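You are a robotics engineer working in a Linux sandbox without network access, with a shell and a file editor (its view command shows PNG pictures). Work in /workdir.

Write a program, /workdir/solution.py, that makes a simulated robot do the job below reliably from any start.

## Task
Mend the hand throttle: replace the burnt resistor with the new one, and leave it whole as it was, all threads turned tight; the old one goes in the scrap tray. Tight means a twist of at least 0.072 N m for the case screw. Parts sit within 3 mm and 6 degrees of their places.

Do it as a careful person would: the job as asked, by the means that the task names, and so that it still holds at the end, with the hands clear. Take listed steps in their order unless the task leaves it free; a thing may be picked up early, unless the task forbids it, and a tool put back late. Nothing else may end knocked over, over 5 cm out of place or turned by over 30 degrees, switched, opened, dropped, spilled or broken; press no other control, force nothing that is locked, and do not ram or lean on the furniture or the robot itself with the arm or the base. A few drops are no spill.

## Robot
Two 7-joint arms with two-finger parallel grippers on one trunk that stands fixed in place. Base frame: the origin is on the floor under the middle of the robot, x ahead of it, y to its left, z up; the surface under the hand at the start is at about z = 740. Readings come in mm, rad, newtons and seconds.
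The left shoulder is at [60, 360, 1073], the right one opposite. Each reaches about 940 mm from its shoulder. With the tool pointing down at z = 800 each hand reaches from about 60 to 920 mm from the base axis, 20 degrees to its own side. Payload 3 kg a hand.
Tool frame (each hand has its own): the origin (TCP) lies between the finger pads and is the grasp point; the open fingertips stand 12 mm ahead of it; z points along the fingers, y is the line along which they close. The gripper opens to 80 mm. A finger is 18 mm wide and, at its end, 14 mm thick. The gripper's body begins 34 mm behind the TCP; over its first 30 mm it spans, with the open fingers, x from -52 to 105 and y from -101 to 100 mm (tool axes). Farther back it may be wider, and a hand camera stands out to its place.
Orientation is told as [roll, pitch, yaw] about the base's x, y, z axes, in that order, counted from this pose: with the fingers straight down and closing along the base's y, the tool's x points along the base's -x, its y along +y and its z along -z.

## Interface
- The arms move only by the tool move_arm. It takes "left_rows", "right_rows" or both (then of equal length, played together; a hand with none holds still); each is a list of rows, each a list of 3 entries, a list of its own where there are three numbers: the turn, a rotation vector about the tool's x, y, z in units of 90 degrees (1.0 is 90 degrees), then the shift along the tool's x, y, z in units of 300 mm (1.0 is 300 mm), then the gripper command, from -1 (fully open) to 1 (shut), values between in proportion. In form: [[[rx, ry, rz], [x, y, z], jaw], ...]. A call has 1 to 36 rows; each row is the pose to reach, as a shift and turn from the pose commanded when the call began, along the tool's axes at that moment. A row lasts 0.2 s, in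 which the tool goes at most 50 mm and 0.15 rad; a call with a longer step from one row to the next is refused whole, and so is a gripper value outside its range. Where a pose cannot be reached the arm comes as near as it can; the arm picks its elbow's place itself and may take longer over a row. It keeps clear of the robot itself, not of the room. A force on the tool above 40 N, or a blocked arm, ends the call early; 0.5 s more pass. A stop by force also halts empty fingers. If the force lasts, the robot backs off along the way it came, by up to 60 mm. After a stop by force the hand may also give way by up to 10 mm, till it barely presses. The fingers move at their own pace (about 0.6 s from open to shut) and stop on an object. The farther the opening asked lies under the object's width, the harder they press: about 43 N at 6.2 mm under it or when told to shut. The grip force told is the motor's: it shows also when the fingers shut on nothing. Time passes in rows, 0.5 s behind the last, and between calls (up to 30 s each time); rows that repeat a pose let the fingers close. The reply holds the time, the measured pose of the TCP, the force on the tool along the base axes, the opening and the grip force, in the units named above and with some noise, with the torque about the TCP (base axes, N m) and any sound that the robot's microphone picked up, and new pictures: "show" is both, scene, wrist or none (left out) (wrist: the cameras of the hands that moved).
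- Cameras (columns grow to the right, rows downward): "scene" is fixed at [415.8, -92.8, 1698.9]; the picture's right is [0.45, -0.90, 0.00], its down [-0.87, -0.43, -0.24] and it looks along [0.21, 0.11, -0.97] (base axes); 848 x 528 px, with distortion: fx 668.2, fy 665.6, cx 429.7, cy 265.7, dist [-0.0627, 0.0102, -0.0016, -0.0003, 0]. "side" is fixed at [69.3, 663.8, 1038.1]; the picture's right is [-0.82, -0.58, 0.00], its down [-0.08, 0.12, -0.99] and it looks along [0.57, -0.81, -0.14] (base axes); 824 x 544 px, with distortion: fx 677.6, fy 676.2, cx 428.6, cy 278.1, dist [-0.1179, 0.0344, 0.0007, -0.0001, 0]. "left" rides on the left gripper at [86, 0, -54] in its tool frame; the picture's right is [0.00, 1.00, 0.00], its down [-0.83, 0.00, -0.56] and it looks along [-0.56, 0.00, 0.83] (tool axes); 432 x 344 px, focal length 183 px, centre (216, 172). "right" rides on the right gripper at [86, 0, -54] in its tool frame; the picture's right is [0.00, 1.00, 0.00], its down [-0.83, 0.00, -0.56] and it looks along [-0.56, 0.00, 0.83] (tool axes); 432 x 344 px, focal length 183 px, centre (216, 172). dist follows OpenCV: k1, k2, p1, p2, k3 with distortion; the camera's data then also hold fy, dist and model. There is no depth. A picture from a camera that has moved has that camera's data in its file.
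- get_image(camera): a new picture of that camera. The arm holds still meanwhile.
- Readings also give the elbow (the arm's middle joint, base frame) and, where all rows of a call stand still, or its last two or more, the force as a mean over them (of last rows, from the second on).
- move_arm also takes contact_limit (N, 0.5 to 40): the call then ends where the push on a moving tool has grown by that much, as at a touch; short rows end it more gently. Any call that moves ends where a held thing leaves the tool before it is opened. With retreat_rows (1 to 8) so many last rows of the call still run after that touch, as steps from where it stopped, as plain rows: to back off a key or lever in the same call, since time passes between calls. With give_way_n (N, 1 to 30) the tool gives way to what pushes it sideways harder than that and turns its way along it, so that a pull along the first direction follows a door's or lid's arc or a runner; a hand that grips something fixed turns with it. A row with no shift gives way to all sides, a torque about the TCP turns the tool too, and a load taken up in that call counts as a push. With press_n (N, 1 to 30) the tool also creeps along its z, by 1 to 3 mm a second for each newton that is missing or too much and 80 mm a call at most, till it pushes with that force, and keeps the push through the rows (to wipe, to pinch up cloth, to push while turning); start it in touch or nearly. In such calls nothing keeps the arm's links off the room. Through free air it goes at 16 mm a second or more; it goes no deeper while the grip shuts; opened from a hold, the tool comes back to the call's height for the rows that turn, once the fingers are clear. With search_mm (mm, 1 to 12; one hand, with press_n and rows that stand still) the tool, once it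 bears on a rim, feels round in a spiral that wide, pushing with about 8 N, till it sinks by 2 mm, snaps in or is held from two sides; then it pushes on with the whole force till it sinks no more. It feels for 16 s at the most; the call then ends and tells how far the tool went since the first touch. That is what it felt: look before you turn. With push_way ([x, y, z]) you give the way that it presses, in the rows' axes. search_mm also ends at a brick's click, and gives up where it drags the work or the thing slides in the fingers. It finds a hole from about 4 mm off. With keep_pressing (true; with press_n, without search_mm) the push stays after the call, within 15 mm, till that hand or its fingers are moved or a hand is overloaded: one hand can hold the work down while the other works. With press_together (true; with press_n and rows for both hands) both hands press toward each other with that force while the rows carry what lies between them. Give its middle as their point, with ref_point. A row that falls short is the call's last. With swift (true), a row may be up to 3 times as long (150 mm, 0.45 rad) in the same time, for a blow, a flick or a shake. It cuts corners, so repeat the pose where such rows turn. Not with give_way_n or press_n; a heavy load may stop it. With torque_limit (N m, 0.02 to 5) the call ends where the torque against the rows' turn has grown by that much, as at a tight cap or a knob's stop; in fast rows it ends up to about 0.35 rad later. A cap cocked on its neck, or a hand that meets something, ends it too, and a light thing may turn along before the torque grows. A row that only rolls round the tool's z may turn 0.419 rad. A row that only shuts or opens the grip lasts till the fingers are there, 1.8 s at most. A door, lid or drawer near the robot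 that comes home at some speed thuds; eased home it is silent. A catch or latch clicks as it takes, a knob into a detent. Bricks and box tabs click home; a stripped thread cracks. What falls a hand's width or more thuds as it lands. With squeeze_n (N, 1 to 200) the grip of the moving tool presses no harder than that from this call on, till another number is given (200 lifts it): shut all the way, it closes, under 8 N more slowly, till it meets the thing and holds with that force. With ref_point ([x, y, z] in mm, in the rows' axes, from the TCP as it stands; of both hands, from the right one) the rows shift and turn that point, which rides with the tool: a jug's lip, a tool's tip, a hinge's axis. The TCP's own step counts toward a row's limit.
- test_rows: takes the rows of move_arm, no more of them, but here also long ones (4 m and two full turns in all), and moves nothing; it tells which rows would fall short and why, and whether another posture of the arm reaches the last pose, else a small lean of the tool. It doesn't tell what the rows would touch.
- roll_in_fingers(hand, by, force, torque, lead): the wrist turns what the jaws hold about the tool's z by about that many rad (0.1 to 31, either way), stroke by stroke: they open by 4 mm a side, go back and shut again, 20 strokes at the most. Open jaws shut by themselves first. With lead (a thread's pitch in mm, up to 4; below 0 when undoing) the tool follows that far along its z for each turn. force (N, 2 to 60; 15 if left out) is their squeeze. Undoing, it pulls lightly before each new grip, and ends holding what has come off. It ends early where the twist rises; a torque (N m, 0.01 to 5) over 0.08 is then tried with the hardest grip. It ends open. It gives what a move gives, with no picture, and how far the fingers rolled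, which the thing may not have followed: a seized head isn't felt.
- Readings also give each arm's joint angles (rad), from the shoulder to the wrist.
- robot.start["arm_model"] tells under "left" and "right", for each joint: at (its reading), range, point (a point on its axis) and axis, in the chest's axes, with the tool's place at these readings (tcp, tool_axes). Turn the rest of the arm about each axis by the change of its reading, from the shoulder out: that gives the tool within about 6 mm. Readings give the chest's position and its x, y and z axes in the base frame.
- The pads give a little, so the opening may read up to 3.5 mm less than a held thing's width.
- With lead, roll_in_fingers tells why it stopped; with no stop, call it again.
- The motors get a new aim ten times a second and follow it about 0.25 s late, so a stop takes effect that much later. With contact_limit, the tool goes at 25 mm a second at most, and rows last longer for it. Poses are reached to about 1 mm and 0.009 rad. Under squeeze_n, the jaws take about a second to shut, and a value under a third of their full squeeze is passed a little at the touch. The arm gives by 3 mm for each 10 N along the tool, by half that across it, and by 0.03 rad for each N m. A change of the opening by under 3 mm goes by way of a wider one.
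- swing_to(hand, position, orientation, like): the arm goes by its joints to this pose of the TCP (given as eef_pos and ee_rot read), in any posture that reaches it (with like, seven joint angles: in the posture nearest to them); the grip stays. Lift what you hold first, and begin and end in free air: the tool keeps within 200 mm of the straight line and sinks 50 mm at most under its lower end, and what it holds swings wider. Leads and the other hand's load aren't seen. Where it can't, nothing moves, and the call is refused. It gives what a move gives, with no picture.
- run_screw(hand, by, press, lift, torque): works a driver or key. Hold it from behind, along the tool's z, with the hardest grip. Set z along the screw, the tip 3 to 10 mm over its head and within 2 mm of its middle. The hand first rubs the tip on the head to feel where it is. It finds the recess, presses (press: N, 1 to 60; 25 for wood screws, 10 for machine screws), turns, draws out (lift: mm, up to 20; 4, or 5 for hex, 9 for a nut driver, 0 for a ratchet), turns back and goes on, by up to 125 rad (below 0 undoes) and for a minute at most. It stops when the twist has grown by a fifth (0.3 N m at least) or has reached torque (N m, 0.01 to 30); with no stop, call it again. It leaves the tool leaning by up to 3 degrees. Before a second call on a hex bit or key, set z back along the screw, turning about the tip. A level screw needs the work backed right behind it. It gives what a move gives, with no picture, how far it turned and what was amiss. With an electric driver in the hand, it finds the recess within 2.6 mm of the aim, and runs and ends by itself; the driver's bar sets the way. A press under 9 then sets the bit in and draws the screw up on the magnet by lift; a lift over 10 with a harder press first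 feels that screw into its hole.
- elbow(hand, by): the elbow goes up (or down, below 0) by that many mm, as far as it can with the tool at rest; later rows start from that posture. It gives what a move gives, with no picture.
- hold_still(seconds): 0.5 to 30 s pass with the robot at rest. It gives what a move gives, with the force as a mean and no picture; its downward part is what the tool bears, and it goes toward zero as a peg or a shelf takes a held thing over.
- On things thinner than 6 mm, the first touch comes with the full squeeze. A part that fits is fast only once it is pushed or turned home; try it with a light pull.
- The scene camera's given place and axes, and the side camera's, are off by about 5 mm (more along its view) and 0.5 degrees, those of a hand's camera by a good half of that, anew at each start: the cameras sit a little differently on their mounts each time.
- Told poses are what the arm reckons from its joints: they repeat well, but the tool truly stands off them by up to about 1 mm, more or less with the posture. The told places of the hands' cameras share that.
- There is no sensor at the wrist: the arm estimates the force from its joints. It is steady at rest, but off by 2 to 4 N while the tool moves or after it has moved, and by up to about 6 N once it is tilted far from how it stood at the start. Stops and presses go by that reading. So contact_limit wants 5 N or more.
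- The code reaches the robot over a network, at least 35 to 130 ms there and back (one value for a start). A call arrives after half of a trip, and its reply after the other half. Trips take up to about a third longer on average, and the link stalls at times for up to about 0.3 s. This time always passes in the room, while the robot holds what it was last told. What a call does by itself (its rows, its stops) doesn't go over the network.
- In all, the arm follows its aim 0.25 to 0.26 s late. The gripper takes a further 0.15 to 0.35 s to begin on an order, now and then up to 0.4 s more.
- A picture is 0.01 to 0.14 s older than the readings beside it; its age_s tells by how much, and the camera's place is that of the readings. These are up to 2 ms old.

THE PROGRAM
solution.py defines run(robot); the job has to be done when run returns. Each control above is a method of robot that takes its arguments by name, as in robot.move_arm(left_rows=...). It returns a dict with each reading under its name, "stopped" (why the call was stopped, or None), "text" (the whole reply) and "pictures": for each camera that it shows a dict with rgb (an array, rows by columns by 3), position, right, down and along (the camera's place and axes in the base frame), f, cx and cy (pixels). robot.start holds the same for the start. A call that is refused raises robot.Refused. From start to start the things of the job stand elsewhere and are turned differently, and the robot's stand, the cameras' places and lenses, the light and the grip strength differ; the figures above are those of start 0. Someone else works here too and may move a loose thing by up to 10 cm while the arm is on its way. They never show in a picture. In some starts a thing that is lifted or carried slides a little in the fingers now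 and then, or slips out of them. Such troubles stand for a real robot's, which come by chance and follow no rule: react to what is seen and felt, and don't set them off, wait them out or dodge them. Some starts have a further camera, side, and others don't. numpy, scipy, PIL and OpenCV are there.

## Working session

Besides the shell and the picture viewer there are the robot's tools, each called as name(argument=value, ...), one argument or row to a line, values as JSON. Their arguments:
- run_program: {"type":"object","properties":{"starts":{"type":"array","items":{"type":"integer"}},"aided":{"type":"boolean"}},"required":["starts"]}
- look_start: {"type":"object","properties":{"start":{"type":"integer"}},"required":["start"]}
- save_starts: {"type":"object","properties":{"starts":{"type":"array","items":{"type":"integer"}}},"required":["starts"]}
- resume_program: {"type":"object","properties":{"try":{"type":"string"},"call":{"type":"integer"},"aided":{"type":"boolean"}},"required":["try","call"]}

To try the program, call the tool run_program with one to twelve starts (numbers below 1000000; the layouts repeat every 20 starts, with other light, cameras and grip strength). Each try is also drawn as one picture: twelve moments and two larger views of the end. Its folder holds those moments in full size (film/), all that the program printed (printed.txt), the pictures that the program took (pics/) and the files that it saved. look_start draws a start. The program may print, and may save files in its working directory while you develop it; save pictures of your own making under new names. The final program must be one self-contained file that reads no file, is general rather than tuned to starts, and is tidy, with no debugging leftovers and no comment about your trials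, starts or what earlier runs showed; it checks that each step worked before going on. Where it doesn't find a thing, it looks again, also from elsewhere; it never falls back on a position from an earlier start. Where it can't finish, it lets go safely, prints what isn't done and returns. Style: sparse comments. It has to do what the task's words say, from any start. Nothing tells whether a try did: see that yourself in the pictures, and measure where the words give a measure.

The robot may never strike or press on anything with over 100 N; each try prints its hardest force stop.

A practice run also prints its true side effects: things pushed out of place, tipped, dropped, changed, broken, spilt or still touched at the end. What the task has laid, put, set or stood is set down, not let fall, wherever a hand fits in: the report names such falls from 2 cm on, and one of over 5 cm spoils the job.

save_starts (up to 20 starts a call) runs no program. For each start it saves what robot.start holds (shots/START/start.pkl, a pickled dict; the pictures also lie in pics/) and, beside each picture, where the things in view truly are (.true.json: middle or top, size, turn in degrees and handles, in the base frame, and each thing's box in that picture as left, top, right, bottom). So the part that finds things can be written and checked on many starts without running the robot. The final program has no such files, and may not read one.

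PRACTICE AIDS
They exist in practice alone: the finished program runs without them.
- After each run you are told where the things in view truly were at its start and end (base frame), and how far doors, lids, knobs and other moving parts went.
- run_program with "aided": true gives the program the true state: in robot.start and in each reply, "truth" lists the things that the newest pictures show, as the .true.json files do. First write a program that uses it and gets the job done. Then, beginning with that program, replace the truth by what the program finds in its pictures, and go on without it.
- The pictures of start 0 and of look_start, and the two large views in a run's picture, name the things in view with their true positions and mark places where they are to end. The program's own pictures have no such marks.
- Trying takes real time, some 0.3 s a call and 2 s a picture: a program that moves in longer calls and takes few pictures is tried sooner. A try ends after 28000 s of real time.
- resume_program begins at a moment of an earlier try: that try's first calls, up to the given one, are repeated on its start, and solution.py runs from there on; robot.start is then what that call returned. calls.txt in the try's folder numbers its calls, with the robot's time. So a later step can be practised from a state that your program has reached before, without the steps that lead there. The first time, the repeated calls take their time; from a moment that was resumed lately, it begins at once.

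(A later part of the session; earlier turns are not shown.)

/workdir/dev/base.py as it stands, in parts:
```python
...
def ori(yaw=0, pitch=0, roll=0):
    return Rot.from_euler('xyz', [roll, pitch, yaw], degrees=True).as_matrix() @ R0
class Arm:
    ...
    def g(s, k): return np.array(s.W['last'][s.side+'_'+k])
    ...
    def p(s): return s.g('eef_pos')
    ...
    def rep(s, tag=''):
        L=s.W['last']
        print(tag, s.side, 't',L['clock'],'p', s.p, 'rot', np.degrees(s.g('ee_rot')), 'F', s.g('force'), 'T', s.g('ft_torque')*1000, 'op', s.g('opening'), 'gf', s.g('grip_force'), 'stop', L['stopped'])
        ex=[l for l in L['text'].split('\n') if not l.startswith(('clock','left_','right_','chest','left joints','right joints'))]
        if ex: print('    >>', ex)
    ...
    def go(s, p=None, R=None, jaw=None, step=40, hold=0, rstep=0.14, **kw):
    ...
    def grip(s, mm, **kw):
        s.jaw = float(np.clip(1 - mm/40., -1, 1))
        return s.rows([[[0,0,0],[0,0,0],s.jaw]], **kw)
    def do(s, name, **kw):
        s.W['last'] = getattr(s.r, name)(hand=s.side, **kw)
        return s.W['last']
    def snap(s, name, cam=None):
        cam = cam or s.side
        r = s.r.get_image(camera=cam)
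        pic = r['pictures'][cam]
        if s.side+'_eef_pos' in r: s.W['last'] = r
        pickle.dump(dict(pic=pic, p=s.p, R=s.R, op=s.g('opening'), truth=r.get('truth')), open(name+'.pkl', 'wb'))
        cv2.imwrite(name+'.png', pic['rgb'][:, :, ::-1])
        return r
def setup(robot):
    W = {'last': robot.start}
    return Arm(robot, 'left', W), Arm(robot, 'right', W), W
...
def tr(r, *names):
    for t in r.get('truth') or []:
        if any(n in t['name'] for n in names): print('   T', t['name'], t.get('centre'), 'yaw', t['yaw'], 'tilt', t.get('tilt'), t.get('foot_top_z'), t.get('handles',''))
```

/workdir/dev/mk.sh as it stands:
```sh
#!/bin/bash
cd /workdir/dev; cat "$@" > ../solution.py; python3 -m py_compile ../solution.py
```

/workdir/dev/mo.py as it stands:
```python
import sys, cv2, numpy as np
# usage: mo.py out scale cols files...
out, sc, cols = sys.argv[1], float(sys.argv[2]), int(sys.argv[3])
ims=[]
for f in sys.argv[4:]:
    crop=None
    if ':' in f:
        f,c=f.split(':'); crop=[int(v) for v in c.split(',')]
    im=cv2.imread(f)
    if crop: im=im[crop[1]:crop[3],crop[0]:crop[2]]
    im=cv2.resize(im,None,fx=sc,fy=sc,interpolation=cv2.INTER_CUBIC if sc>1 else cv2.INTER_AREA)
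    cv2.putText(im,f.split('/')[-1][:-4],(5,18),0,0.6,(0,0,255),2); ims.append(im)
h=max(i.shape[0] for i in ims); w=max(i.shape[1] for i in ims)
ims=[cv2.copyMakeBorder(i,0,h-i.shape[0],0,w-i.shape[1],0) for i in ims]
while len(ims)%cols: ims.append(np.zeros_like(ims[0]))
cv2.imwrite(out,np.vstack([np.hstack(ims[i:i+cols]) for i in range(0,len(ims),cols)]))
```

View /workdir/z.png

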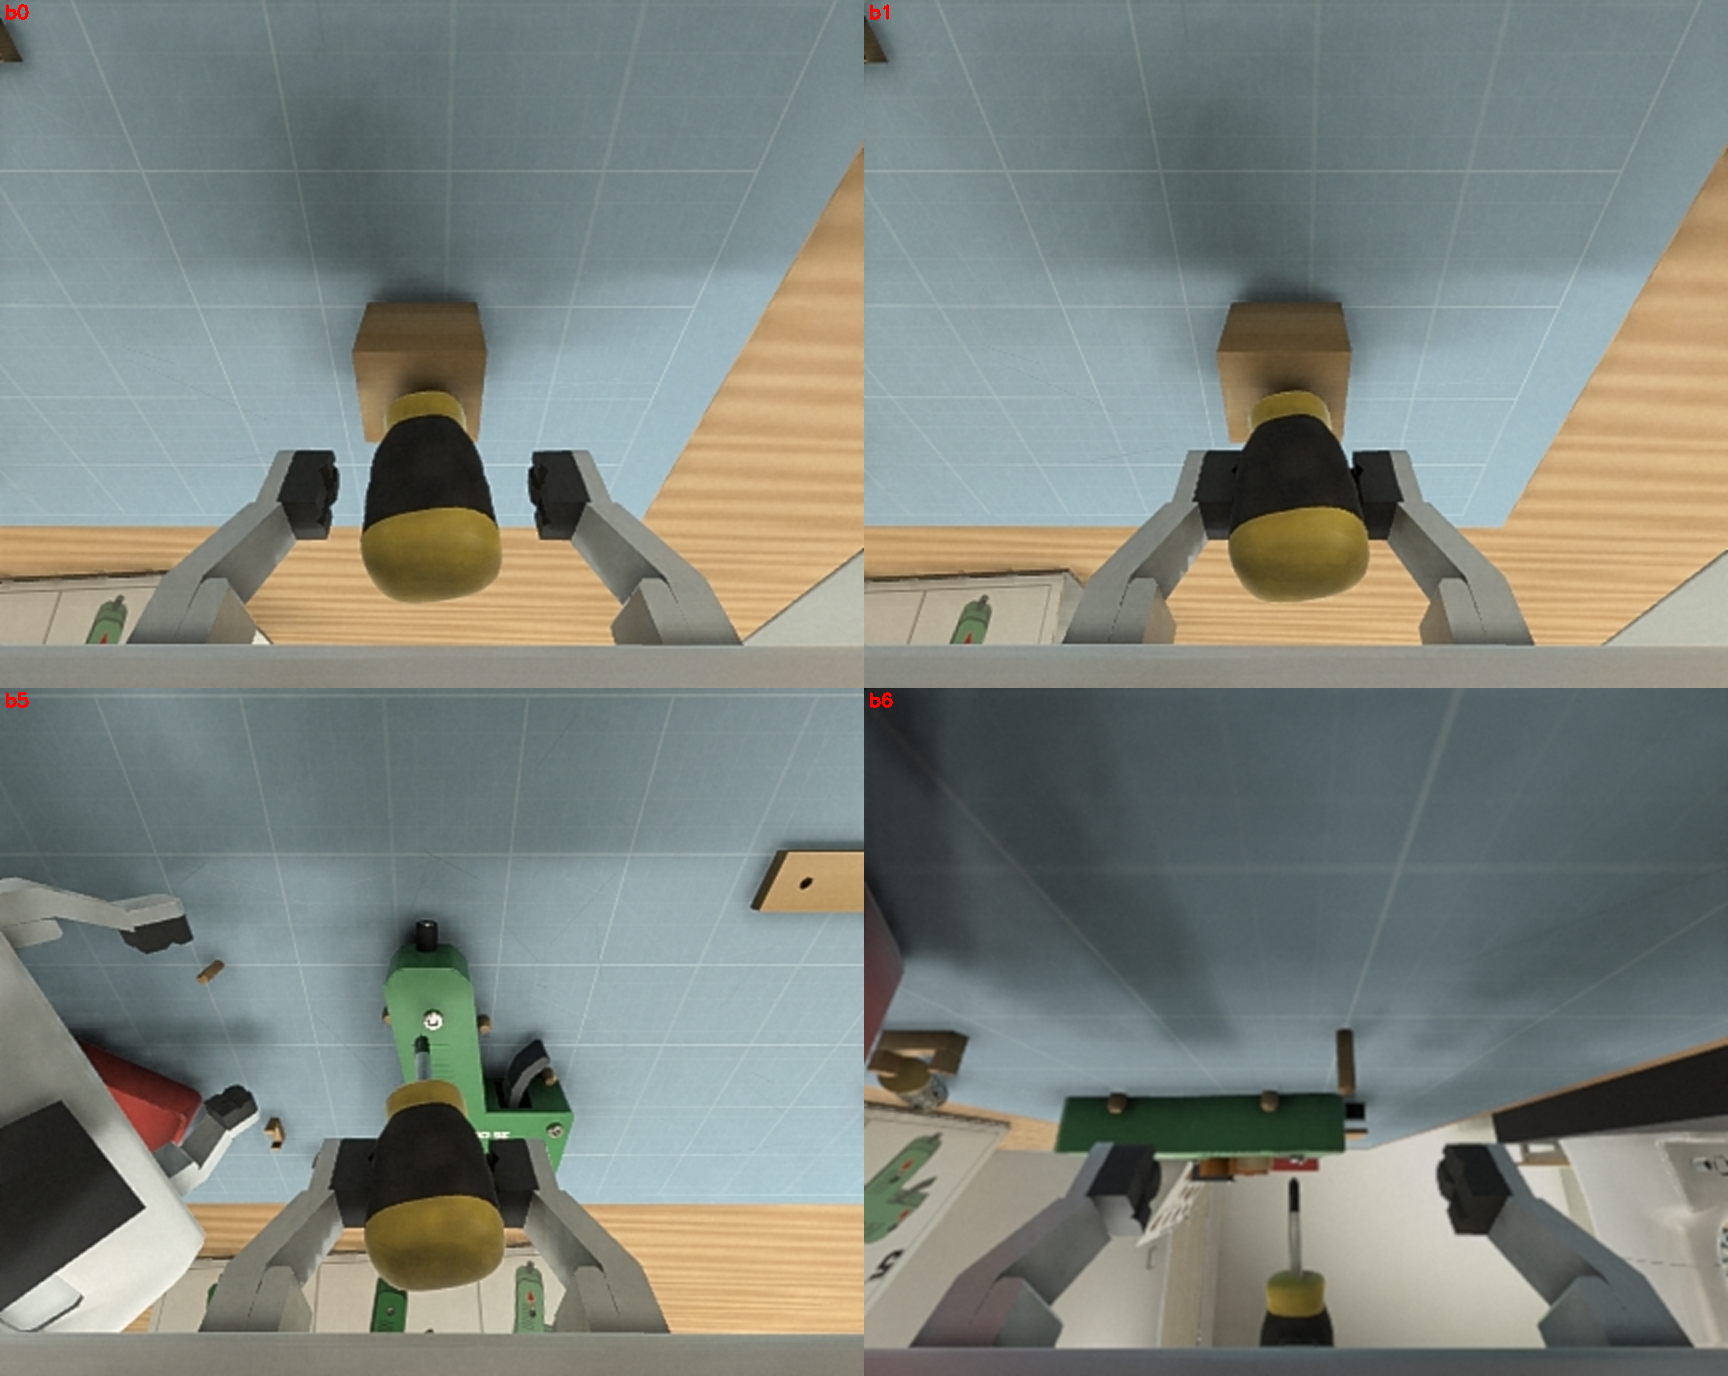

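```bash
cd /workdir/dev; cat > e3.py <<'E'
def run(robot):
    L, R, W = setup(robot)
    L.snap('c00')
    L.go([501.8,46.8,860], ori(0), hold=1); L.go([501.8,46.8,860], ori(0), hold=1); L.rep(); L.snap('c0'); R.snap('c1')
    R.go([503,-170,850], ori(90,-35,0), hold=1);
    for i in range(3):
        L.do('run_screw', by=-20, press=10, lift=4); L.rep(); print(W['last'].keys()); tr(L.snap(f'c{2+i}'),'driver','screw')
E
sed -i "s/^def setup(robot):/def setup(robot):\n    if 'left_opening' not in robot.start: robot.start = robot.hold_still(seconds=0.5)/" base.py; ./mk.sh base.py e3.py
```

```text
(no output)
```

resume_program(
  try="runs/003_start0",
  call=15,
  aided=true,
)

```text
start 0: the program ran to its end; ended at 188 s after 12 calls; force stops 0; side effects: grip driver is still touched; picture: runs/004_start0/film.png
truly, at the start (base frame, mm): new resistor middle [652.0, -21.0, 752.0], turned -127.0 degrees; wiper trigger middle [575.0, 91.0, 760.0], turned -90.0 degrees; throttle cover middle [555.0, 70.0, 767.0], turned -90.0 degrees; case screw middle [577.0, 111.0, 771.0], turned -90.0 degrees; case screw middle [503.0, 42.0, 771.0], turned -90.0 degrees; burnt resistor middle [611.0, 75.0, 760.0], turned -90.0 degrees; scrap tray inside top [596.0, -167.0, 750.0], turned -37.0 degrees; stubby screwdriver middle [559.0, 371.0, 794.0], turned 76.0 degrees; scrap tray middle [596.0, -167.0, 757.0], turned -37.0 degrees; throttle work board middle [540.0, 75.0, 760.0], turned -90.0 degrees; throttle case middle [549.0, 70.0, 757.0], turned -90.0 degrees
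truly, at the end (base frame, mm): new resistor middle [652.0, -21.0, 753.0], turned -127.0 degrees; wiper trigger middle [575.0, 89.0, 760.0], turned -92.0 degrees; throttle cover middle [554.0, 70.0, 767.0], turned -92.0 degrees; case screw middle [578.0, 110.0, 771.0], turned -92.0 degrees; case screw middle [501.0, 43.0, 775.0], turned -163.0 degrees; scrap tray inside top [596.0, -167.0, 750.0], turned -36.0 degrees; stubby screwdriver middle [501.0, 47.0, 830.0], turned 102.0 degrees; throttle case middle [548.0, 70.0, 757.0], turned -92.0 degrees; throttle work board middle [540.0, 75.0, 760.0], turned -90.0 degrees; scrap tray middle [596.0, -167.0, 757.0], turned -36.0 degrees; throttle leaflet middle [887.0, -9.0, 873.0], turned -85.0 degrees
 left t 21.3 p [502.2  46.7 859.7] rot [0. 0. 0.] F [ 0.6  0.9 -1.1] T [-100.   30.  100.] op 30.9 gf 42.8 stop None
 left t 85.8 p [503.1  43.3 856. ] rot [ 3.61  1.43 84.51] F [ 1.   1.6 -0.9] T [-220.   40.   10.] op 30.9 gf 42.3 stop None
    >> ['turned: -2.985']
dict_keys(['stopped', 'text', 'clock', 'left_eef_pos', 'left_ee_rot', 'left_force', 'left_ft_torque', 'left_opening', 'left_grip_force', 'left_joint angles', 'left_elbow', 'right_eef_pos', 'right_ee_rot', 'right_force', 'right_ft_torque', 'right_opening', 'right_grip_force', 'right_joint angles', 'right_elbow', 'chest position', 'chest axes', 'turned', 'truth', 'pictures'])
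   T case screw [576.0, 112.0, 771.0] yaw -90.0 tilt 0 [763.0, 779.0] 
   T case screw [502.0, 43.0, 772.0] yaw 3.0 tilt 0 [764.0, 780.0] 
   T stubby screwdriver [499.0, 44.0, 830.0] yaw -179.0 tilt 82 [780.0, 879.0] [[503.0, 44.0, 856.0]]
 left t 134.7 p [498.4  42.5 860.3] rot [ 2.41  1.49 85.83] F [ 2.3 -1.  -0.2] T [-20. 290. -10.] op 30.9 gf 42.1 stop None
    >> ['turned: -13.177']
dict_keys(['stopped', 'text', 'clock', 'left_eef_pos', 'left_ee_rot', 'left_force', 'left_ft_torque', 'left_opening', 'left_grip_force', 'left_joint angles', 'left_elbow', 'right_eef_pos', 'right_ee_rot', 'right_force', 'right_ft_torque', 'right_opening', 'right_grip_force', 'right_joint angles', 'right_elbow', 'chest position', 'chest axes', 'turned', 'truth', 'pictures'])
   T case screw [577.0, 111.0, 771.0] yaw -90.0 tilt 0 [763.0, 779.0] 
   T case screw [502.0, 43.0, 773.0] yaw -84.0 tilt 0 [765.0, 781.0] 
   T stubby screwdriver [495.0, 42.0, 834.0] yaw -177.0 tilt 83 [785.0, 884.0] [[498.0, 43.0, 860.0]]
 left t 188.2 p [501.7  43.  855.5] rot [2.41 2.29 4.53] F [0.2 0.3 0.5] T [-60.  40.  20.] op 30.9 gf 42.1 stop None
    >> ['turned: -19.967']
dict_keys(['stopped', 'text', 'clock', 'left_eef_pos', 'left_ee_rot', 'left_force', 'left_ft_torque', 'left_opening', 'left_grip_force', 'left_joint angles', 'left_elbow', 'right_eef_pos', 'right_ee_rot', 'right_force', 'right_ft_torque', 'right_opening', 'right_grip_force', 'right_joint angles', 'right_elbow', 'chest position', 'chest axes', 'turned', 'truth', 'pictures'])
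   T case screw [578.0, 110.0, 771.0] yaw -92.0 tilt 0 [763.0, 779.0] 
   T case screw [501.0, 43.0, 775.0] yaw -163.0 tilt 0 [767.0, 783.0] 
   T stubby screwdriver [501.0, 47.0, 830.0] yaw 102.0 tilt 83 [780.0, 879.0] [[502.0, 43.0, 855.0]]
```

```bash
cd /workdir/runs/004_start0; cat calls.txt | cut -c1-150 | tail -12; python3 ../../dev/mo.py /workdir/z.png 1.5 3 c0.png c1.png c2.png c3.png c4.png
```

```text
16 19.3 s get_image
17 20.3 s move_arm
18 21.3 s move_arm
19 21.4 s get_image
20 21.5 s get_image
21 23.1 s move_arm
22 85.8 s run_screw
23 85.9 s get_image
24 134.7 s run_screw
25 134.8 s get_image
26 188.2 s run_screw
27 188.3 s get_image
```

View /workdir/z.png

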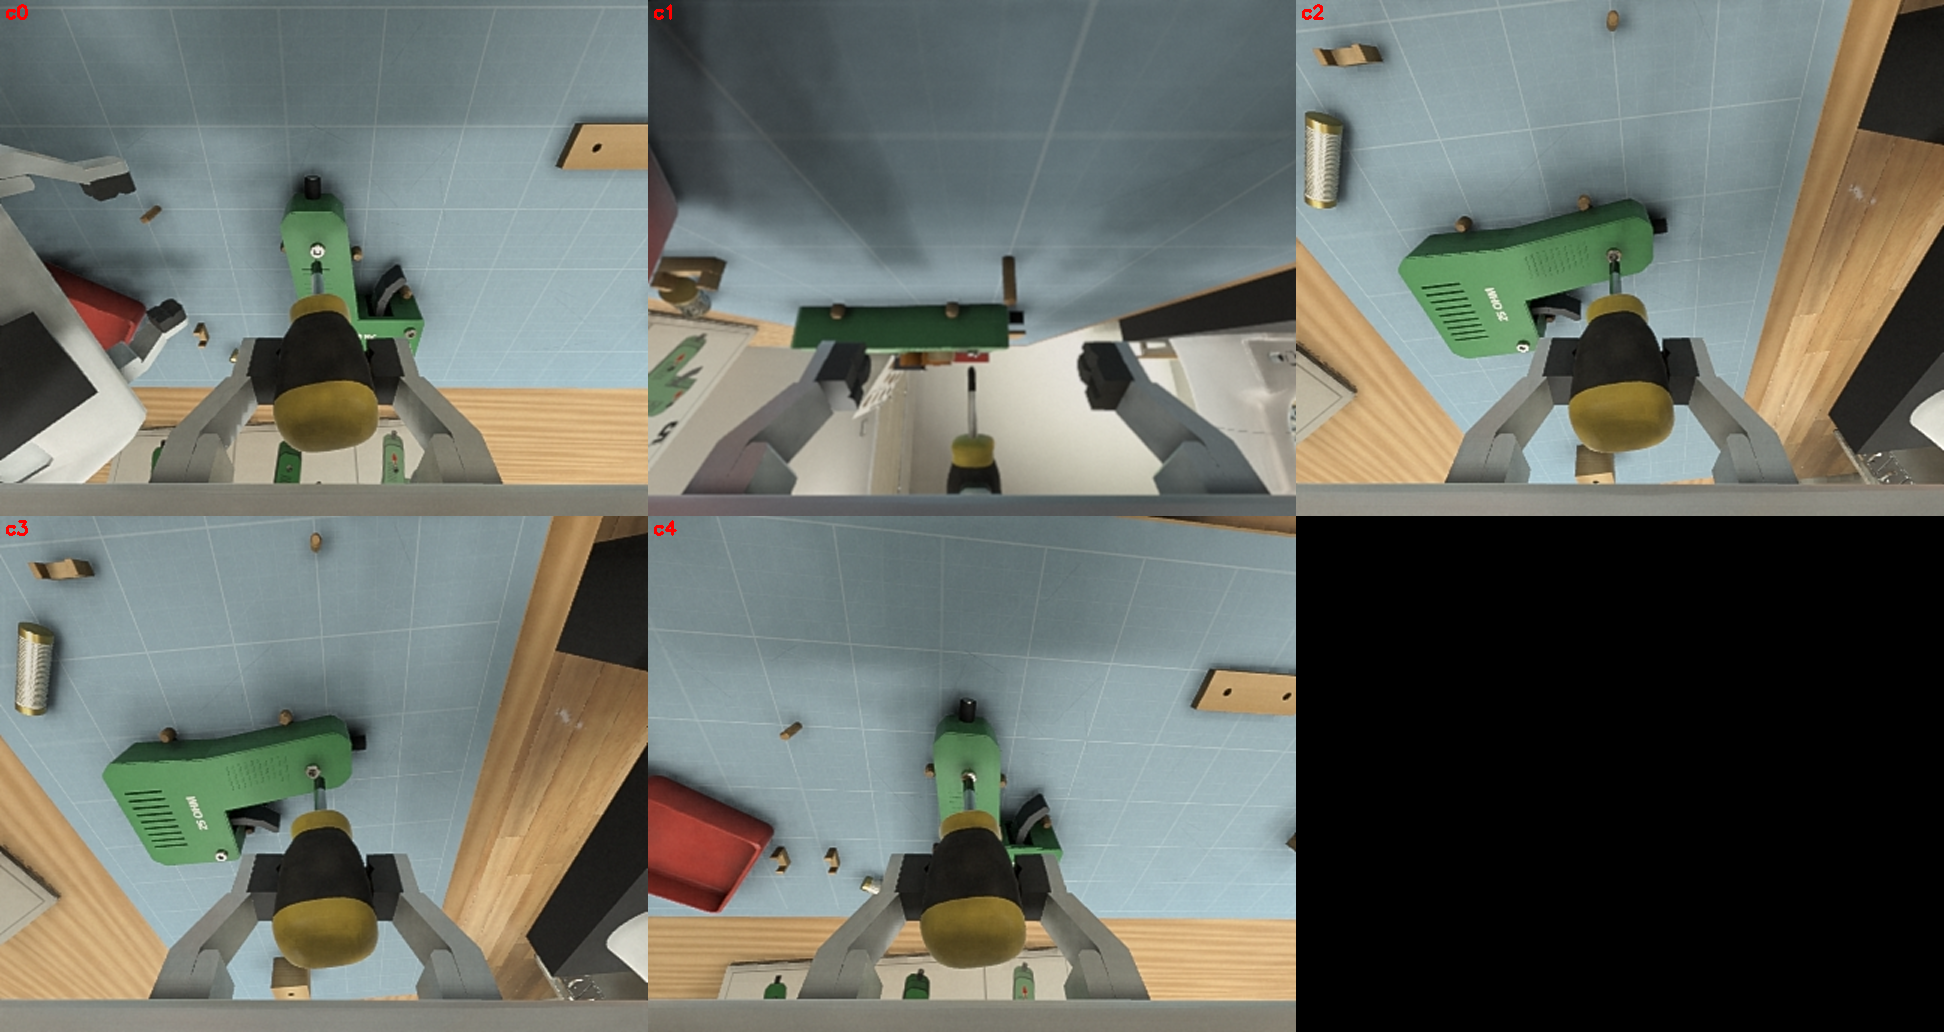

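```bash
cd /workdir/dev; cat > e4.py <<'E'
def roll(A, ang, dz=0, hold=0, **kw):
    n = int(np.ceil(abs(ang)/0.41))
    rows = [[[0,0,ang*min(i,n)/n/(np.pi/2)], [0,0,dz*min(i,n)/n/300], A.jaw] for i in range(1, n+1+hold)]
    return A.rows(rows, **kw)
def run(robot):
    L, R, W = setup(robot)
    R.go([480,-250,985], ori(0), hold=1)
    L.go([577,111,830], ori(-90), jaw=0.5, hold=1); L.rep()
    L.go([577,111,795], ori(-90), hold=1); L.rep()
    L.go([577,111,780], ori(-90), step=2, contact_limit=6); L.rep(); L.snap('d0')
    z=L.p[2]
    L.go([577,111,z+1], ori(-90), hold=2); L.rep();  L.go([577,111,z+1], ori(-90), hold=2); L.rep(); tr(L.snap('d1'),'screw')
    L.grip(0, squeeze_n=200); L.rep(); tr(L.snap('d2'),'screw')
    for i in range(3):
        roll(L,-0.1, hold=2); L.rep()
    tr(L.snap('d3'),'screw','case')
    roll(L,-2.5, dz=-0.28, hold=1); L.rep(); tr(L.snap('d4'),'screw','case')
    L.grip(18); L.rep()
    roll(L,2.8); L.rep()
    L.do('roll_in_fingers', by=-12, force=20, lead=-0.7); L.rep(); tr(L.snap('d5'),'screw','case')
E
./mk.sh base.py e4.py
```

```text
(no output)
```

run_program(
  starts=[0],
  aided=true,
)

```text
start 0: the program ran to its end; ended at 72 s after 20 calls; force stops 0; side effects: none; picture: runs/005_start0/film.png
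truly, at the start (base frame, mm): new resistor middle [652.0, -21.0, 752.0], turned -127.0 degrees; wiper trigger middle [575.0, 91.0, 760.0], turned -90.0 degrees; throttle cover middle [555.0, 70.0, 767.0], turned -90.0 degrees; case screw middle [577.0, 111.0, 771.0], turned -90.0 degrees; case screw middle [503.0, 42.0, 771.0], turned -90.0 degrees; burnt resistor middle [611.0, 75.0, 760.0], turned -90.0 degrees; scrap tray inside top [596.0, -167.0, 750.0], turned -37.0 degrees; stubby screwdriver middle [559.0, 371.0, 794.0], turned 76.0 degrees; scrap tray middle [596.0, -167.0, 757.0], turned -37.0 degrees; throttle work board middle [540.0, 75.0, 760.0], turned -90.0 degrees; throttle case middle [549.0, 70.0, 757.0], turned -90.0 degrees
truly, at the end (base frame, mm): new resistor middle [652.0, -21.0, 753.0], turned -127.0 degrees; wiper trigger middle [575.0, 91.0, 760.0], turned -90.0 degrees; throttle cover middle [555.0, 71.0, 767.0], turned -90.0 degrees; case screw middle [577.0, 112.0, 773.0], turned 33.0 degrees; case screw middle [503.0, 43.0, 771.0], turned -90.0 degrees; burnt resistor middle [611.0, 75.0, 760.0], turned -90.0 degrees; scrap tray inside top [596.0, -167.0, 750.0], turned -36.0 degrees; throttle case middle [549.0, 71.0, 757.0], turned -90.0 degrees; throttle work board middle [540.0, 75.0, 760.0], turned -90.0 degrees; stubby screwdriver middle [558.0, 371.0, 794.0], turned 68.0 degrees; scrap tray middle [596.0, -167.0, 757.0], turned -36.0 degrees; throttle leaflet middle [887.0, -9.0, 873.0], turned -85.0 degrees
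op 20.2 gf 0.0 stop None
   T case screw [577.0, 111.0, 771.0] yaw -90.0 tilt 0 [763.0, 779.0] 
   T case screw [503.0, 42.0, 771.0] yaw -90.0 tilt 0 [763.0, 779.0] 
   T stubby screwdriver [559.0, 371.0, 794.0] yaw 76.0 tilt 87 [745.0, 843.0] [[558.0, 369.0, 820.0]]
 left t 11.2 p [577.3 111.5 788.3] rot [ -0.11   0.11 -90.01] F [ 1.3 -0.1 -1.2] T [-90.  90.  10.] op 7.6 gf 43.0 stop None
   T case screw [577.0, 111.0, 771.0] yaw -90.0 tilt 0 [763.0, 779.0] 
   T case screw [503.0, 42.0, 771.0] yaw -90.0 tilt 0 [763.0, 779.0] 
   T stubby screwdriver [559.0, 371.0, 794.0] yaw 76.0 tilt 87 [745.0, 843.0] [[558.0, 369.0, 820.0]]
 left t 12.5 p [577.2 111.7 788.3] rot [  0.11   0.23 -84.28] F [ 1.3  0.  -0.5] T [-60.  50.  40.] op 7.6 gf 42.6 stop None
 left t 13.7 p [577.1 111.7 788.4] rot [  0.06   0.23 -78.38] F [1.3 0.8 0.5] T [-120.   60.  150.] op 7.6 gf 42.7 stop None
 left t 14.9 p [577.1 111.7 788.4] rot [  0.23  -0.11 -72.59] F [ 1.  -0.9 -0.3] T [110.  70.  90.] op 7.6 gf 42.5 stop None
   T case screw [577.0, 111.0, 771.0] yaw -73.0 tilt 0 [763.0, 779.0] 
   T case screw [504.0, 41.0, 771.0] yaw -89.0 tilt 0 [763.0, 779.0] 
   T throttle case [550.0, 70.0, 757.0] yaw -89.0 tilt 0 [746.0, 769.0] 
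   T stubby screwdriver [559.0, 371.0, 794.0] yaw 75.0 tilt 87 [745.0, 843.0] [[558.0, 369.0, 820.0]]
 left t 17.2 p [577.6 111.8 788.7] rot [-0.11 -0.11 70.59] F [ 0.4 -0.2  0. ] T [-140.  200.  100.] op 7.6 gf 42.9 stop None
   T case screw [578.0, 112.0, 771.0] yaw 70.0 tilt 0 [763.0, 779.0] 
   T case screw [504.0, 43.0, 771.0] yaw -90.0 tilt 0 [763.0, 779.0] 
   T throttle case [550.0, 72.0, 758.0] yaw -90.0 tilt 0 [746.0, 769.0] 
   T stubby screwdriver [559.0, 371.0, 794.0] yaw 75.0 tilt 87 [745.0, 843.0] [[558.0, 369.0, 820.0]]
 left t 19.0 p [577.6 111.8 788.7] rot [-0.11 -0.11 70.53] F [1.  0.5 1.2] T [-120.  290.   90.] op 17.6 gf 0.2 stop None
 left t 21.1 p [577.1 111.4 788. ] rot [  0.4    0.   -90.41] F [ 1.  1. -1.] T [-220.  170.   20.] op 17.6 gf 0.1 stop None
 left t 72.0 p [576.8 112.  790.7] rot [-0.11  0.4  58.61] F [0.4 1.4 0.1] T [-370.   70.  120.] op 14.4 gf 0.1 stop None
    >> ['fingers rolled: -12.008', 'strokes: 5']
   T case screw [577.0, 112.0, 773.0] yaw 33.0 tilt 0 [765.0, 781.0] 
   T case screw [503.0, 43.0, 771.0] yaw -90.0 tilt 0 [763.0, 779.0] 
   T throttle case [549.0, 71.0, 757.0] yaw -90.0 tilt 0 [746.0, 769.0] 
   T stubby screwdriver [558.0, 371.0, 794.0] yaw 68.0 tilt 87 [745.0, 843.0] [[558.0, 369.0, 820.0]]
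```

```bash
cd /workdir/runs/005_start0; head -20 printed.txt;  python3 ../../dev/mo.py /workdir/z.png 3 3 d{0,1,2,3,4,5}.png:116,170,316,320
```

```text
 left t 4.4 p [576.5 111.8 830.1] rot [ -0.11   0.11 -90.13] F [ 0.3  1.7 -1.6] T [-170.  -40.   60.] op 20.2 gf 0.1 stop None
 left t 5.4 p [576.9 110.2 794.8] rot [ -0.11   0.11 -90.01] F [ 2.4 -0.1 -0.7] T [-270.  170.  -20.] op 20.2 gf 0.1 stop None
 left t 7.2 p [577.  110.7 787.3] rot [  0.11  -0.29 -90.01] F [ 0.3  0.3 -0.9] T [-180.   20.   30.] op 20.2 gf 0.1 stop stopped in row 6 (left hand): the force on the tool changed by as much as was asked; the commanded pose now lies on the row's line, as far along as the tool got
    >> ["stopped in row 6 (left hand): the force on the tool changed by as much as was asked; the commanded pose now lies on the row's line, as far along as the tool got"]
 left t 8.5 p [577.1 110.4 788.4] rot [ -0.11   0.11 -90.01] F [ 0.5 -0.5 -0.5] T [-40.  40.  30.] op 20.2 gf 0.1 stop None
 left t 9.7 p [576.9 111.5 788.2] rot [ -0.11   0.11 -90.01] F [ 0.7 -1.2 -0.3] T [60. 60. 40.] op 20.2 gf 0.0 stop None
   T case screw [577.0, 111.0, 771.0] yaw -90.0 tilt 0 [763.0, 779.0] 
   T case screw [503.0, 42.0, 771.0] yaw -90.0 tilt 0 [763.0, 779.0] 
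   T stubby screwdriver [559.0, 371.0, 794.0] yaw 76.0 tilt 87 [745.0, 843.0] [[558.0, 369.0, 820.0]]
 left t 11.2 p [577.3 111.5 788.3] rot [ -0.11   0.11 -90.01] F [ 1.3 -0.1 -1.2] T [-90.  90.  10.] op 7.6 gf 43.0 stop None
   T case screw [577.0, 111.0, 771.0] yaw -90.0 tilt 0 [763.0, 779.0] 
   T case screw [503.0, 42.0, 771.0] yaw -90.0 tilt 0 [763.0, 779.0] 
   T stubby screwdriver [559.0, 371.0, 794.0] yaw 76.0 tilt 87 [745.0, 843.0] [[558.0, 369.0, 820.0]]
 left t 12.5 p [577.2 111.7 788.3] rot [  0.11   0.23 -84.28] F [ 1.3  0.  -0.5] T [-60.  50.  40.] op 7.6 gf 42.6 stop None
 left t 13.7 p [577.1 111.7 788.4] rot [  0.06   0.23 -78.38] F [1.3 0.8 0.5] T [-120.   60.  150.] op 7.6 gf 42.7 stop None
 left t 14.9 p [577.1 111.7 788.4] rot [  0.23  -0.11 -72.59] F [ 1.  -0.9 -0.3] T [110.  70.  90.] op 7.6 gf 42.5 stop None
   T case screw [577.0, 111.0, 771.0] yaw -73.0 tilt 0 [763.0, 779.0] 
   T case screw [504.0, 41.0, 771.0] yaw -89.0 tilt 0 [763.0, 779.0] 
   T throttle case [550.0, 70.0, 757.0] yaw -89.0 tilt 0 [746.0, 769.0] 
   T stubby screwdriver [559.0, 371.0, 794.0] yaw 75.0 tilt 87 [745.0, 843.0] [[558.0, 369.0, 820.0]]
```

View /workdir/z.png

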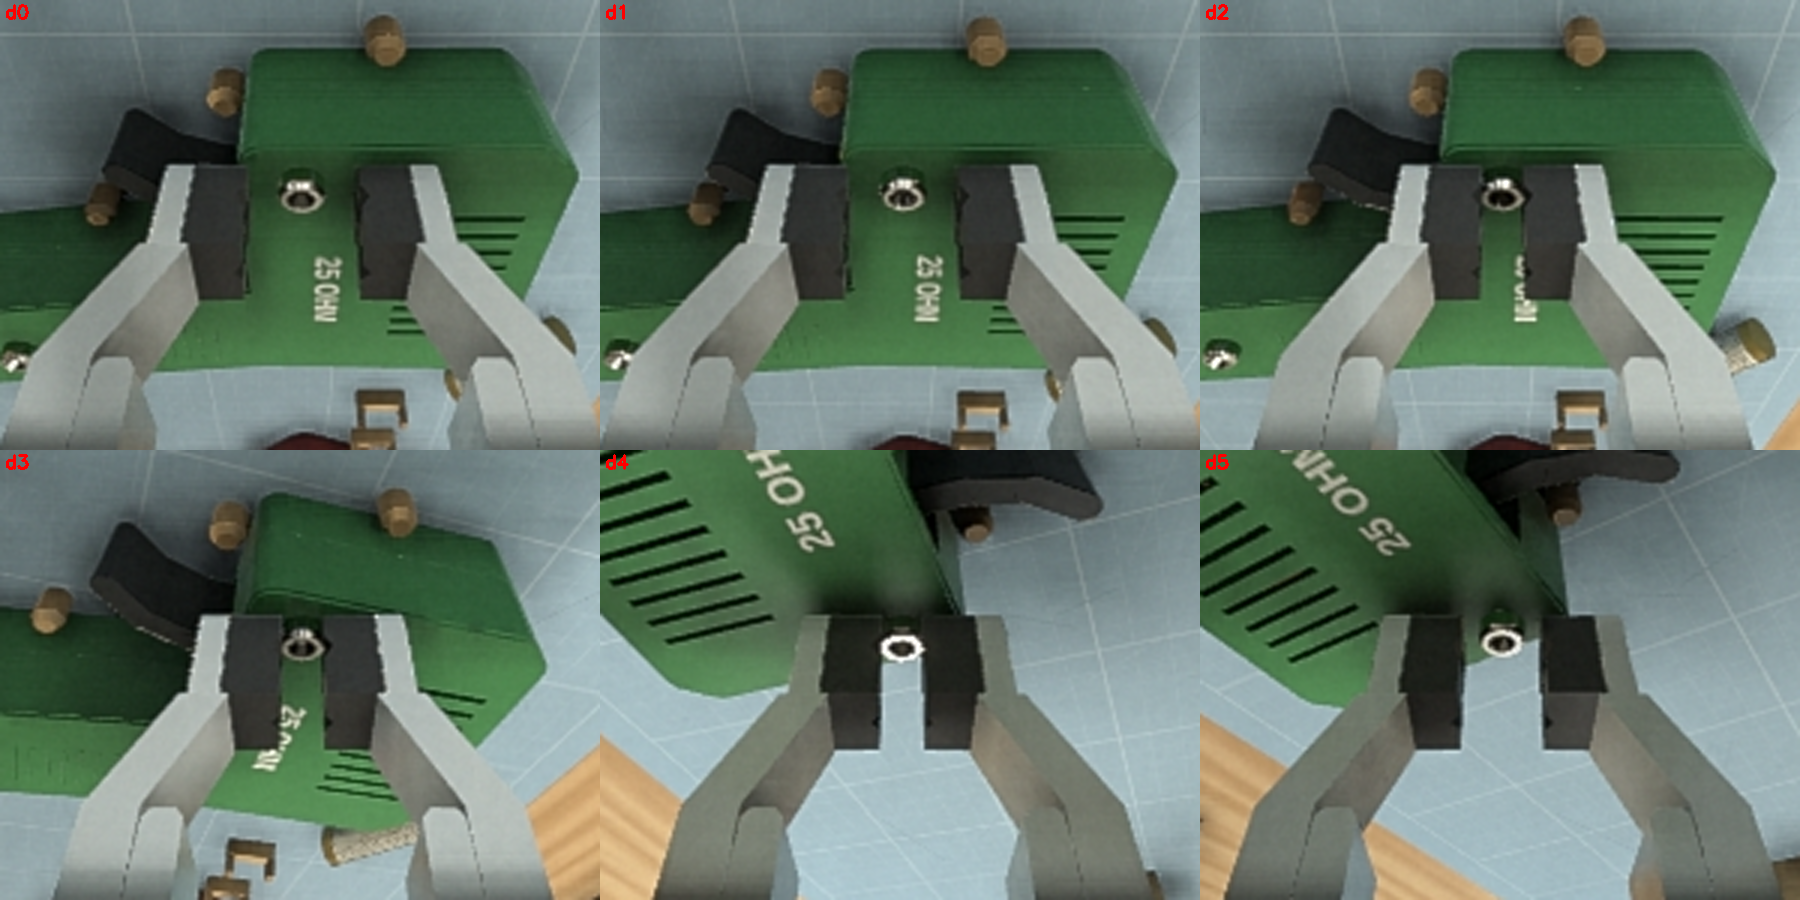

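```bash
cd /workdir/dev; cat >> base.py <<'E'
def roll(A, ang, dz=0, hold=0, step=0.41, **kw):
    n = int(np.ceil(abs(ang)/step))
    rows = [[[0,0,ang*min(i,n)/n/(np.pi/2)], [0,0,dz*min(i,n)/n/300], A.jaw] for i in range(1, n+1+hold)]
    return A.rows(rows, **kw)
def find(r, name, k=0):
    return sorted([t for t in r['truth'] if t['name']==name], key=lambda t:-t.get('centre',t.get('top'))[0])[k]
E
cat > e5.py <<'E'
def run(robot):
    L, R, W = setup(robot)
    s=np.array(find(robot.start,'case screw')['centre']); x,y=s[:2]
    R.go([480,-250,985], ori(0))
    L.go([x,y,830], ori(0), jaw=0.5)
    L.go([x,y,788.3], ori(0), hold=1);L.go([x,y,788.3], ori(0), hold=1); L.rep()
    def m(tag, pic=False):
        v=[]
        for i in range(3):
            W['last']=robot.hold_still(seconds=0.5); v.append(L.g('ft_torque')[2])
        t=''
        if pic:
            r=robot.get_image(camera='left'); t=(find(r,'case screw')['yaw'],find(r,'throttle case')['yaw'])
        print(tag,'yaw %.1f'%np.degrees(L.g('ee_rot')[2]),v,L.g('opening'),L.g('grip_force'),t,[l for l in W['last']['text'].split('\n') if 'sound' in l or 'hear' in l])
    for a in (0.1,0.1,-0.1,-0.1): roll(L,a); m('free')
    L.grip(0, squeeze_n=200); L.rep()
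    roll(L,-1.0); m('undone',True)
    for i in range(16):
        r=roll(L,0.15); 
        ex=[l for l in r['text'].split('\n') if not l.startswith(('clock','left','right','chest'))]
        if ex: print(ex)
        m('t',i%2==1)
E
./mk.sh base.py e5.py
```

```text
(no output)
```

run_program(
  starts=[0,12],
  aided=true,
)

```text
start 0: the program ran to its end; ended at 94 s after 98 calls; force stops 0; side effects: grip screw0 is still touched; picture: runs/006_start0/film.png
truly, at the start (base frame, mm): new resistor middle [652.0, -21.0, 752.0], turned -127.0 degrees; wiper trigger middle [575.0, 91.0, 760.0], turned -90.0 degrees; throttle cover middle [555.0, 70.0, 767.0], turned -90.0 degrees; case screw middle [577.0, 111.0, 771.0], turned -90.0 degrees; case screw middle [503.0, 42.0, 771.0], turned -90.0 degrees; burnt resistor middle [611.0, 75.0, 760.0], turned -90.0 degrees; scrap tray inside top [596.0, -167.0, 750.0], turned -37.0 degrees; stubby screwdriver middle [559.0, 371.0, 794.0], turned 76.0 degrees; scrap tray middle [596.0, -167.0, 757.0], turned -37.0 degrees; throttle work board middle [540.0, 75.0, 760.0], turned -90.0 degrees; throttle case middle [549.0, 70.0, 757.0], turned -90.0 degrees
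truly, at the end (base frame, mm): new resistor middle [652.0, -21.0, 752.0], turned -127.0 degrees; wiper trigger middle [575.0, 90.0, 760.0], turned -91.0 degrees; throttle cover middle [554.0, 70.0, 767.0], turned -92.0 degrees; case screw middle [577.0, 110.0, 771.0], turned -113.0 degrees; case screw middle [501.0, 44.0, 771.0], turned -92.0 degrees; burnt resistor middle [610.0, 73.0, 760.0], turned -92.0 degrees; scrap tray inside top [596.0, -167.0, 750.0], turned -37.0 degrees; throttle case middle [548.0, 70.0, 757.0], turned -92.0 degrees; throttle work board middle [540.0, 75.0, 760.0], turned -90.0 degrees; stubby screwdriver middle [558.0, 371.0, 794.0], turned 61.0 degrees; scrap tray middle [596.0, -167.0, 757.0], turned -37.0 degrees; throttle leaflet middle [887.0, -9.0, 873.0], turned -85.0 degrees
 left t 5.7 p [577.3 110.7 787.9] rot [ 0.   -0.23 -0.29] F [1.7 0.2 0.1] T [-90. 100. -60.] op 20.2 gf 0.1 stop None
free yaw -5.6 [np.float64(-0.02), np.float64(0.0), np.float64(0.01)] 20.2 0.0  []
free yaw -11.4 [np.float64(0.0), np.float64(0.02), np.float64(0.03)] 20.2 0.1  []
free yaw -5.9 [np.float64(0.02), np.float64(0.03), np.float64(0.04)] 20.2 0.0  []
free yaw -0.2 [np.float64(-0.02), np.float64(0.0), np.float64(-0.02)] 20.2 0.0  []
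 left t 23.5 p [576.8 111.5 788.2] rot [ 0.11 -0.17 -0.23] F [0.9 1.5 1.3] T [-180.   70.   20.] op 7.6 gf 42.6 stop None
undone yaw 57.1 [np.float64(0.04), np.float64(0.05), np.float64(0.04)] 7.6 42.9 (-33.0, -89.0) []
t yaw 48.7 [np.float64(-0.03), np.float64(-0.05), np.float64(-0.05)] 7.6 42.8  []
t yaw 40.2 [np.float64(0.04), np.float64(0.04), np.float64(0.03)] 7.6 42.7 (-50.0, -89.0) []
t yaw 31.6 [np.float64(-0.04), np.float64(-0.04), np.float64(-0.02)] 7.6 42.8  []
t yaw 23.0 [np.float64(0.13), np.float64(0.15), np.float64(0.15)] 7.6 43.4 (-67.0, -90.0) []
t yaw 14.5 [np.float64(0.03), np.float64(0.04), np.float64(0.03)] 7.6 43.0  []
t yaw 5.9 [np.float64(0.08), np.float64(0.11), np.float64(0.09)] 7.6 42.4 (-84.0, -91.0) []
t yaw -2.5 [np.float64(-0.04), np.float64(-0.04), np.float64(-0.06)] 7.6 42.7  []
t yaw -11.2 [np.float64(0.02), np.float64(0.01), np.float64(0.03)] 7.6 42.7 (-100.0, -91.0) []
t yaw -19.7 [np.float64(0.11), np.float64(0.1), np.float64(0.1)] 7.3 43.2  []
t yaw -28.4 [np.float64(0.03), np.float64(0.03), np.float64(0.04)] 7.3 43.4 (-104.0, -92.0) []
t yaw -37.3 [np.float64(-0.02), np.float64(-0.03), np.float64(-0.01)] 7.1 43.1  []
t yaw -45.7 [np.float64(0.06), np.float64(0.04), np.float64(0.04)] 7.4 42.7 (-106.0, -92.0) []
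t yaw -54.3 [np.float64(0.12), np.float64(0.13), np.float64(0.14)] 7.4 42.8  []
t yaw -62.7 [np.float64(0.11), np.float64(0.1), np.float64(0.11)] 6.9 43.2 (-113.0, -92.0) []
t yaw -71.4 [np.float64(0.02), np.float64(-0.06), np.float64(-0.04)] 7.0 43.0  []
t yaw -79.9 [np.float64(-0.08), np.float64(-0.09), np.float64(-0.07)] 7.4 43.7 (-113.0, -92.0) []

start 12: the program ran to its end; ended at 91 s after 98 calls; force stops 0; side effects: grip screw0 is still touched; picture: runs/006_start12/film.png
truly, at the start (base frame, mm): new resistor middle [628.0, 198.0, 752.0], turned 151.0 degrees; wiper trigger middle [625.0, 91.0, 760.0], turned -90.0 degrees; throttle cover middle [605.0, 70.0, 767.0], turned -90.0 degrees; case screw middle [627.0, 111.0, 771.0], turned -90.0 degrees; case screw middle [553.0, 42.0, 771.0], turned -90.0 degrees; burnt resistor middle [661.0, 75.0, 760.0], turned -90.0 degrees; scrap tray inside top [580.0, -210.0, 750.0], turned -90.0 degrees; stubby screwdriver middle [609.0, 371.0, 794.0], turned 76.0 degrees; scrap tray middle [580.0, -210.0, 757.0], turned -90.0 degrees; throttle case middle [599.0, 70.0, 757.0], turned -90.0 degrees; throttle work board middle [590.0, 75.0, 760.0], turned -90.0 degrees; throttle leaflet middle [875.0, 129.0, 873.0], turned -90.0 degrees
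truly, at the end (base frame, mm): new resistor middle [628.0, 198.0, 752.0], turned 151.0 degrees; wiper trigger middle [624.0, 89.0, 760.0], turned -92.0 degrees; throttle cover middle [604.0, 70.0, 767.0], turned -92.0 degrees; case screw middle [627.0, 110.0, 771.0], turned -107.0 degrees; case screw middle [551.0, 43.0, 771.0], turned -92.0 degrees; scrap tray inside top [580.0, -210.0, 750.0], turned -90.0 degrees; throttle case middle [598.0, 70.0, 757.0], turned -92.0 degrees; throttle work board middle [590.0, 75.0, 760.0], turned -90.0 degrees; throttle leaflet middle [875.0, 129.0, 873.0], turned -90.0 degrees; scrap tray middle [580.0, -210.0, 757.0], turned -90.0 degrees; stubby screwdriver middle [608.0, 371.0, 794.0], turned 62.0 degrees
 left t 6.2 p [626.7 110.8 788.3] rot [-0.11 -0.11  0.11] F [-1.1  0.3 -0.5] T [  80. -180.    0.] op 20.3 gf 0.2 stop None
free yaw -5.6 [np.float64(-0.2), np.float64(-0.17), np.float64(-0.2)] 20.3 0.0  []
free yaw -11.3 [np.float64(-0.16), np.float64(-0.17), np.float64(-0.14)] 20.3 0.1  []
free yaw -5.5 [np.float64(-0.24), np.float64(-0.21), np.float64(-0.16)] 20.3 0.0  []
free yaw 0.1 [np.float64(-0.08), np.float64(-0.06), np.float64(-0.08)] 20.3 0.0  []
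 left t 23.0 p [627.  111.2 788. ] rot [-0.11 -0.11  0.11] F [ 0.4  0.3 -2.3] T [270. 100. -70.] op 7.6 gf 35.1 stop None
undone yaw 57.2 [np.float64(-0.19), np.float64(-0.2), np.float64(-0.2)] 7.6 34.9 (-33.0, -89.0) []
t yaw 48.9 [np.float64(-0.05), np.float64(-0.03), np.float64(-0.02)] 7.6 34.9  []
t yaw 40.5 [np.float64(-0.19), np.float64(-0.17), np.float64(-0.16)] 7.6 34.6 (-50.0, -89.0) []
t yaw 32.0 [np.float64(-0.14), np.float64(-0.15), np.float64(-0.16)] 7.6 34.6  []
t yaw 23.1 [np.float64(-0.1), np.float64(-0.08), np.float64(-0.08)] 7.6 34.5 (-67.0, -90.0) []
t yaw 14.5 [np.float64(-0.12), np.float64(-0.1), np.float64(-0.11)] 7.6 35.1  []
t yaw 6.2 [np.float64(0.1), np.float64(0.09), np.float64(0.09)] 7.6 35.1 (-84.0, -91.0) []
t yaw -2.5 [np.float64(-0.03), np.float64(-0.04), np.float64(-0.05)] 7.6 35.0  []
t yaw -11.4 [np.float64(0.01), np.float64(0.0), np.float64(-0.02)] 7.6 34.8 (-97.0, -91.0) []
t yaw -19.8 [np.float64(-0.1), np.float64(-0.12), np.float64(-0.13)] 7.4 34.9  []
t yaw -28.2 [np.float64(-0.02), np.float64(-0.05), np.float64(-0.04)] 7.2 34.8 (-99.0, -91.0) []
t yaw -36.9 [np.float64(0.18), np.float64(0.19), np.float64(0.18)] 7.4 35.1  []
t yaw -45.5 [np.float64(-0.25), np.float64(-0.25), np.float64(-0.24)] 7.4 35.1 (-104.0, -92.0) []
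t yaw -54.0 [np.float64(-0.07), np.float64(-0.08), np.float64(-0.09)] 7.0 35.1  []
t yaw -62.7 [np.float64(-0.34), np.float64(-0.35), np.float64(-0.36)] 7.2 35.1 (-107.0, -92.0) []
t yaw -71.2 [np.float64(-0.08), np.float64(-0.15), np.float64(-0.16)] 7.6 35.1  []
t yaw -79.7 [np.float64(0.13), np.float64(0.11), np.float64(0.1)] 7.4 34.8 (-107.0, -92.0) []
```

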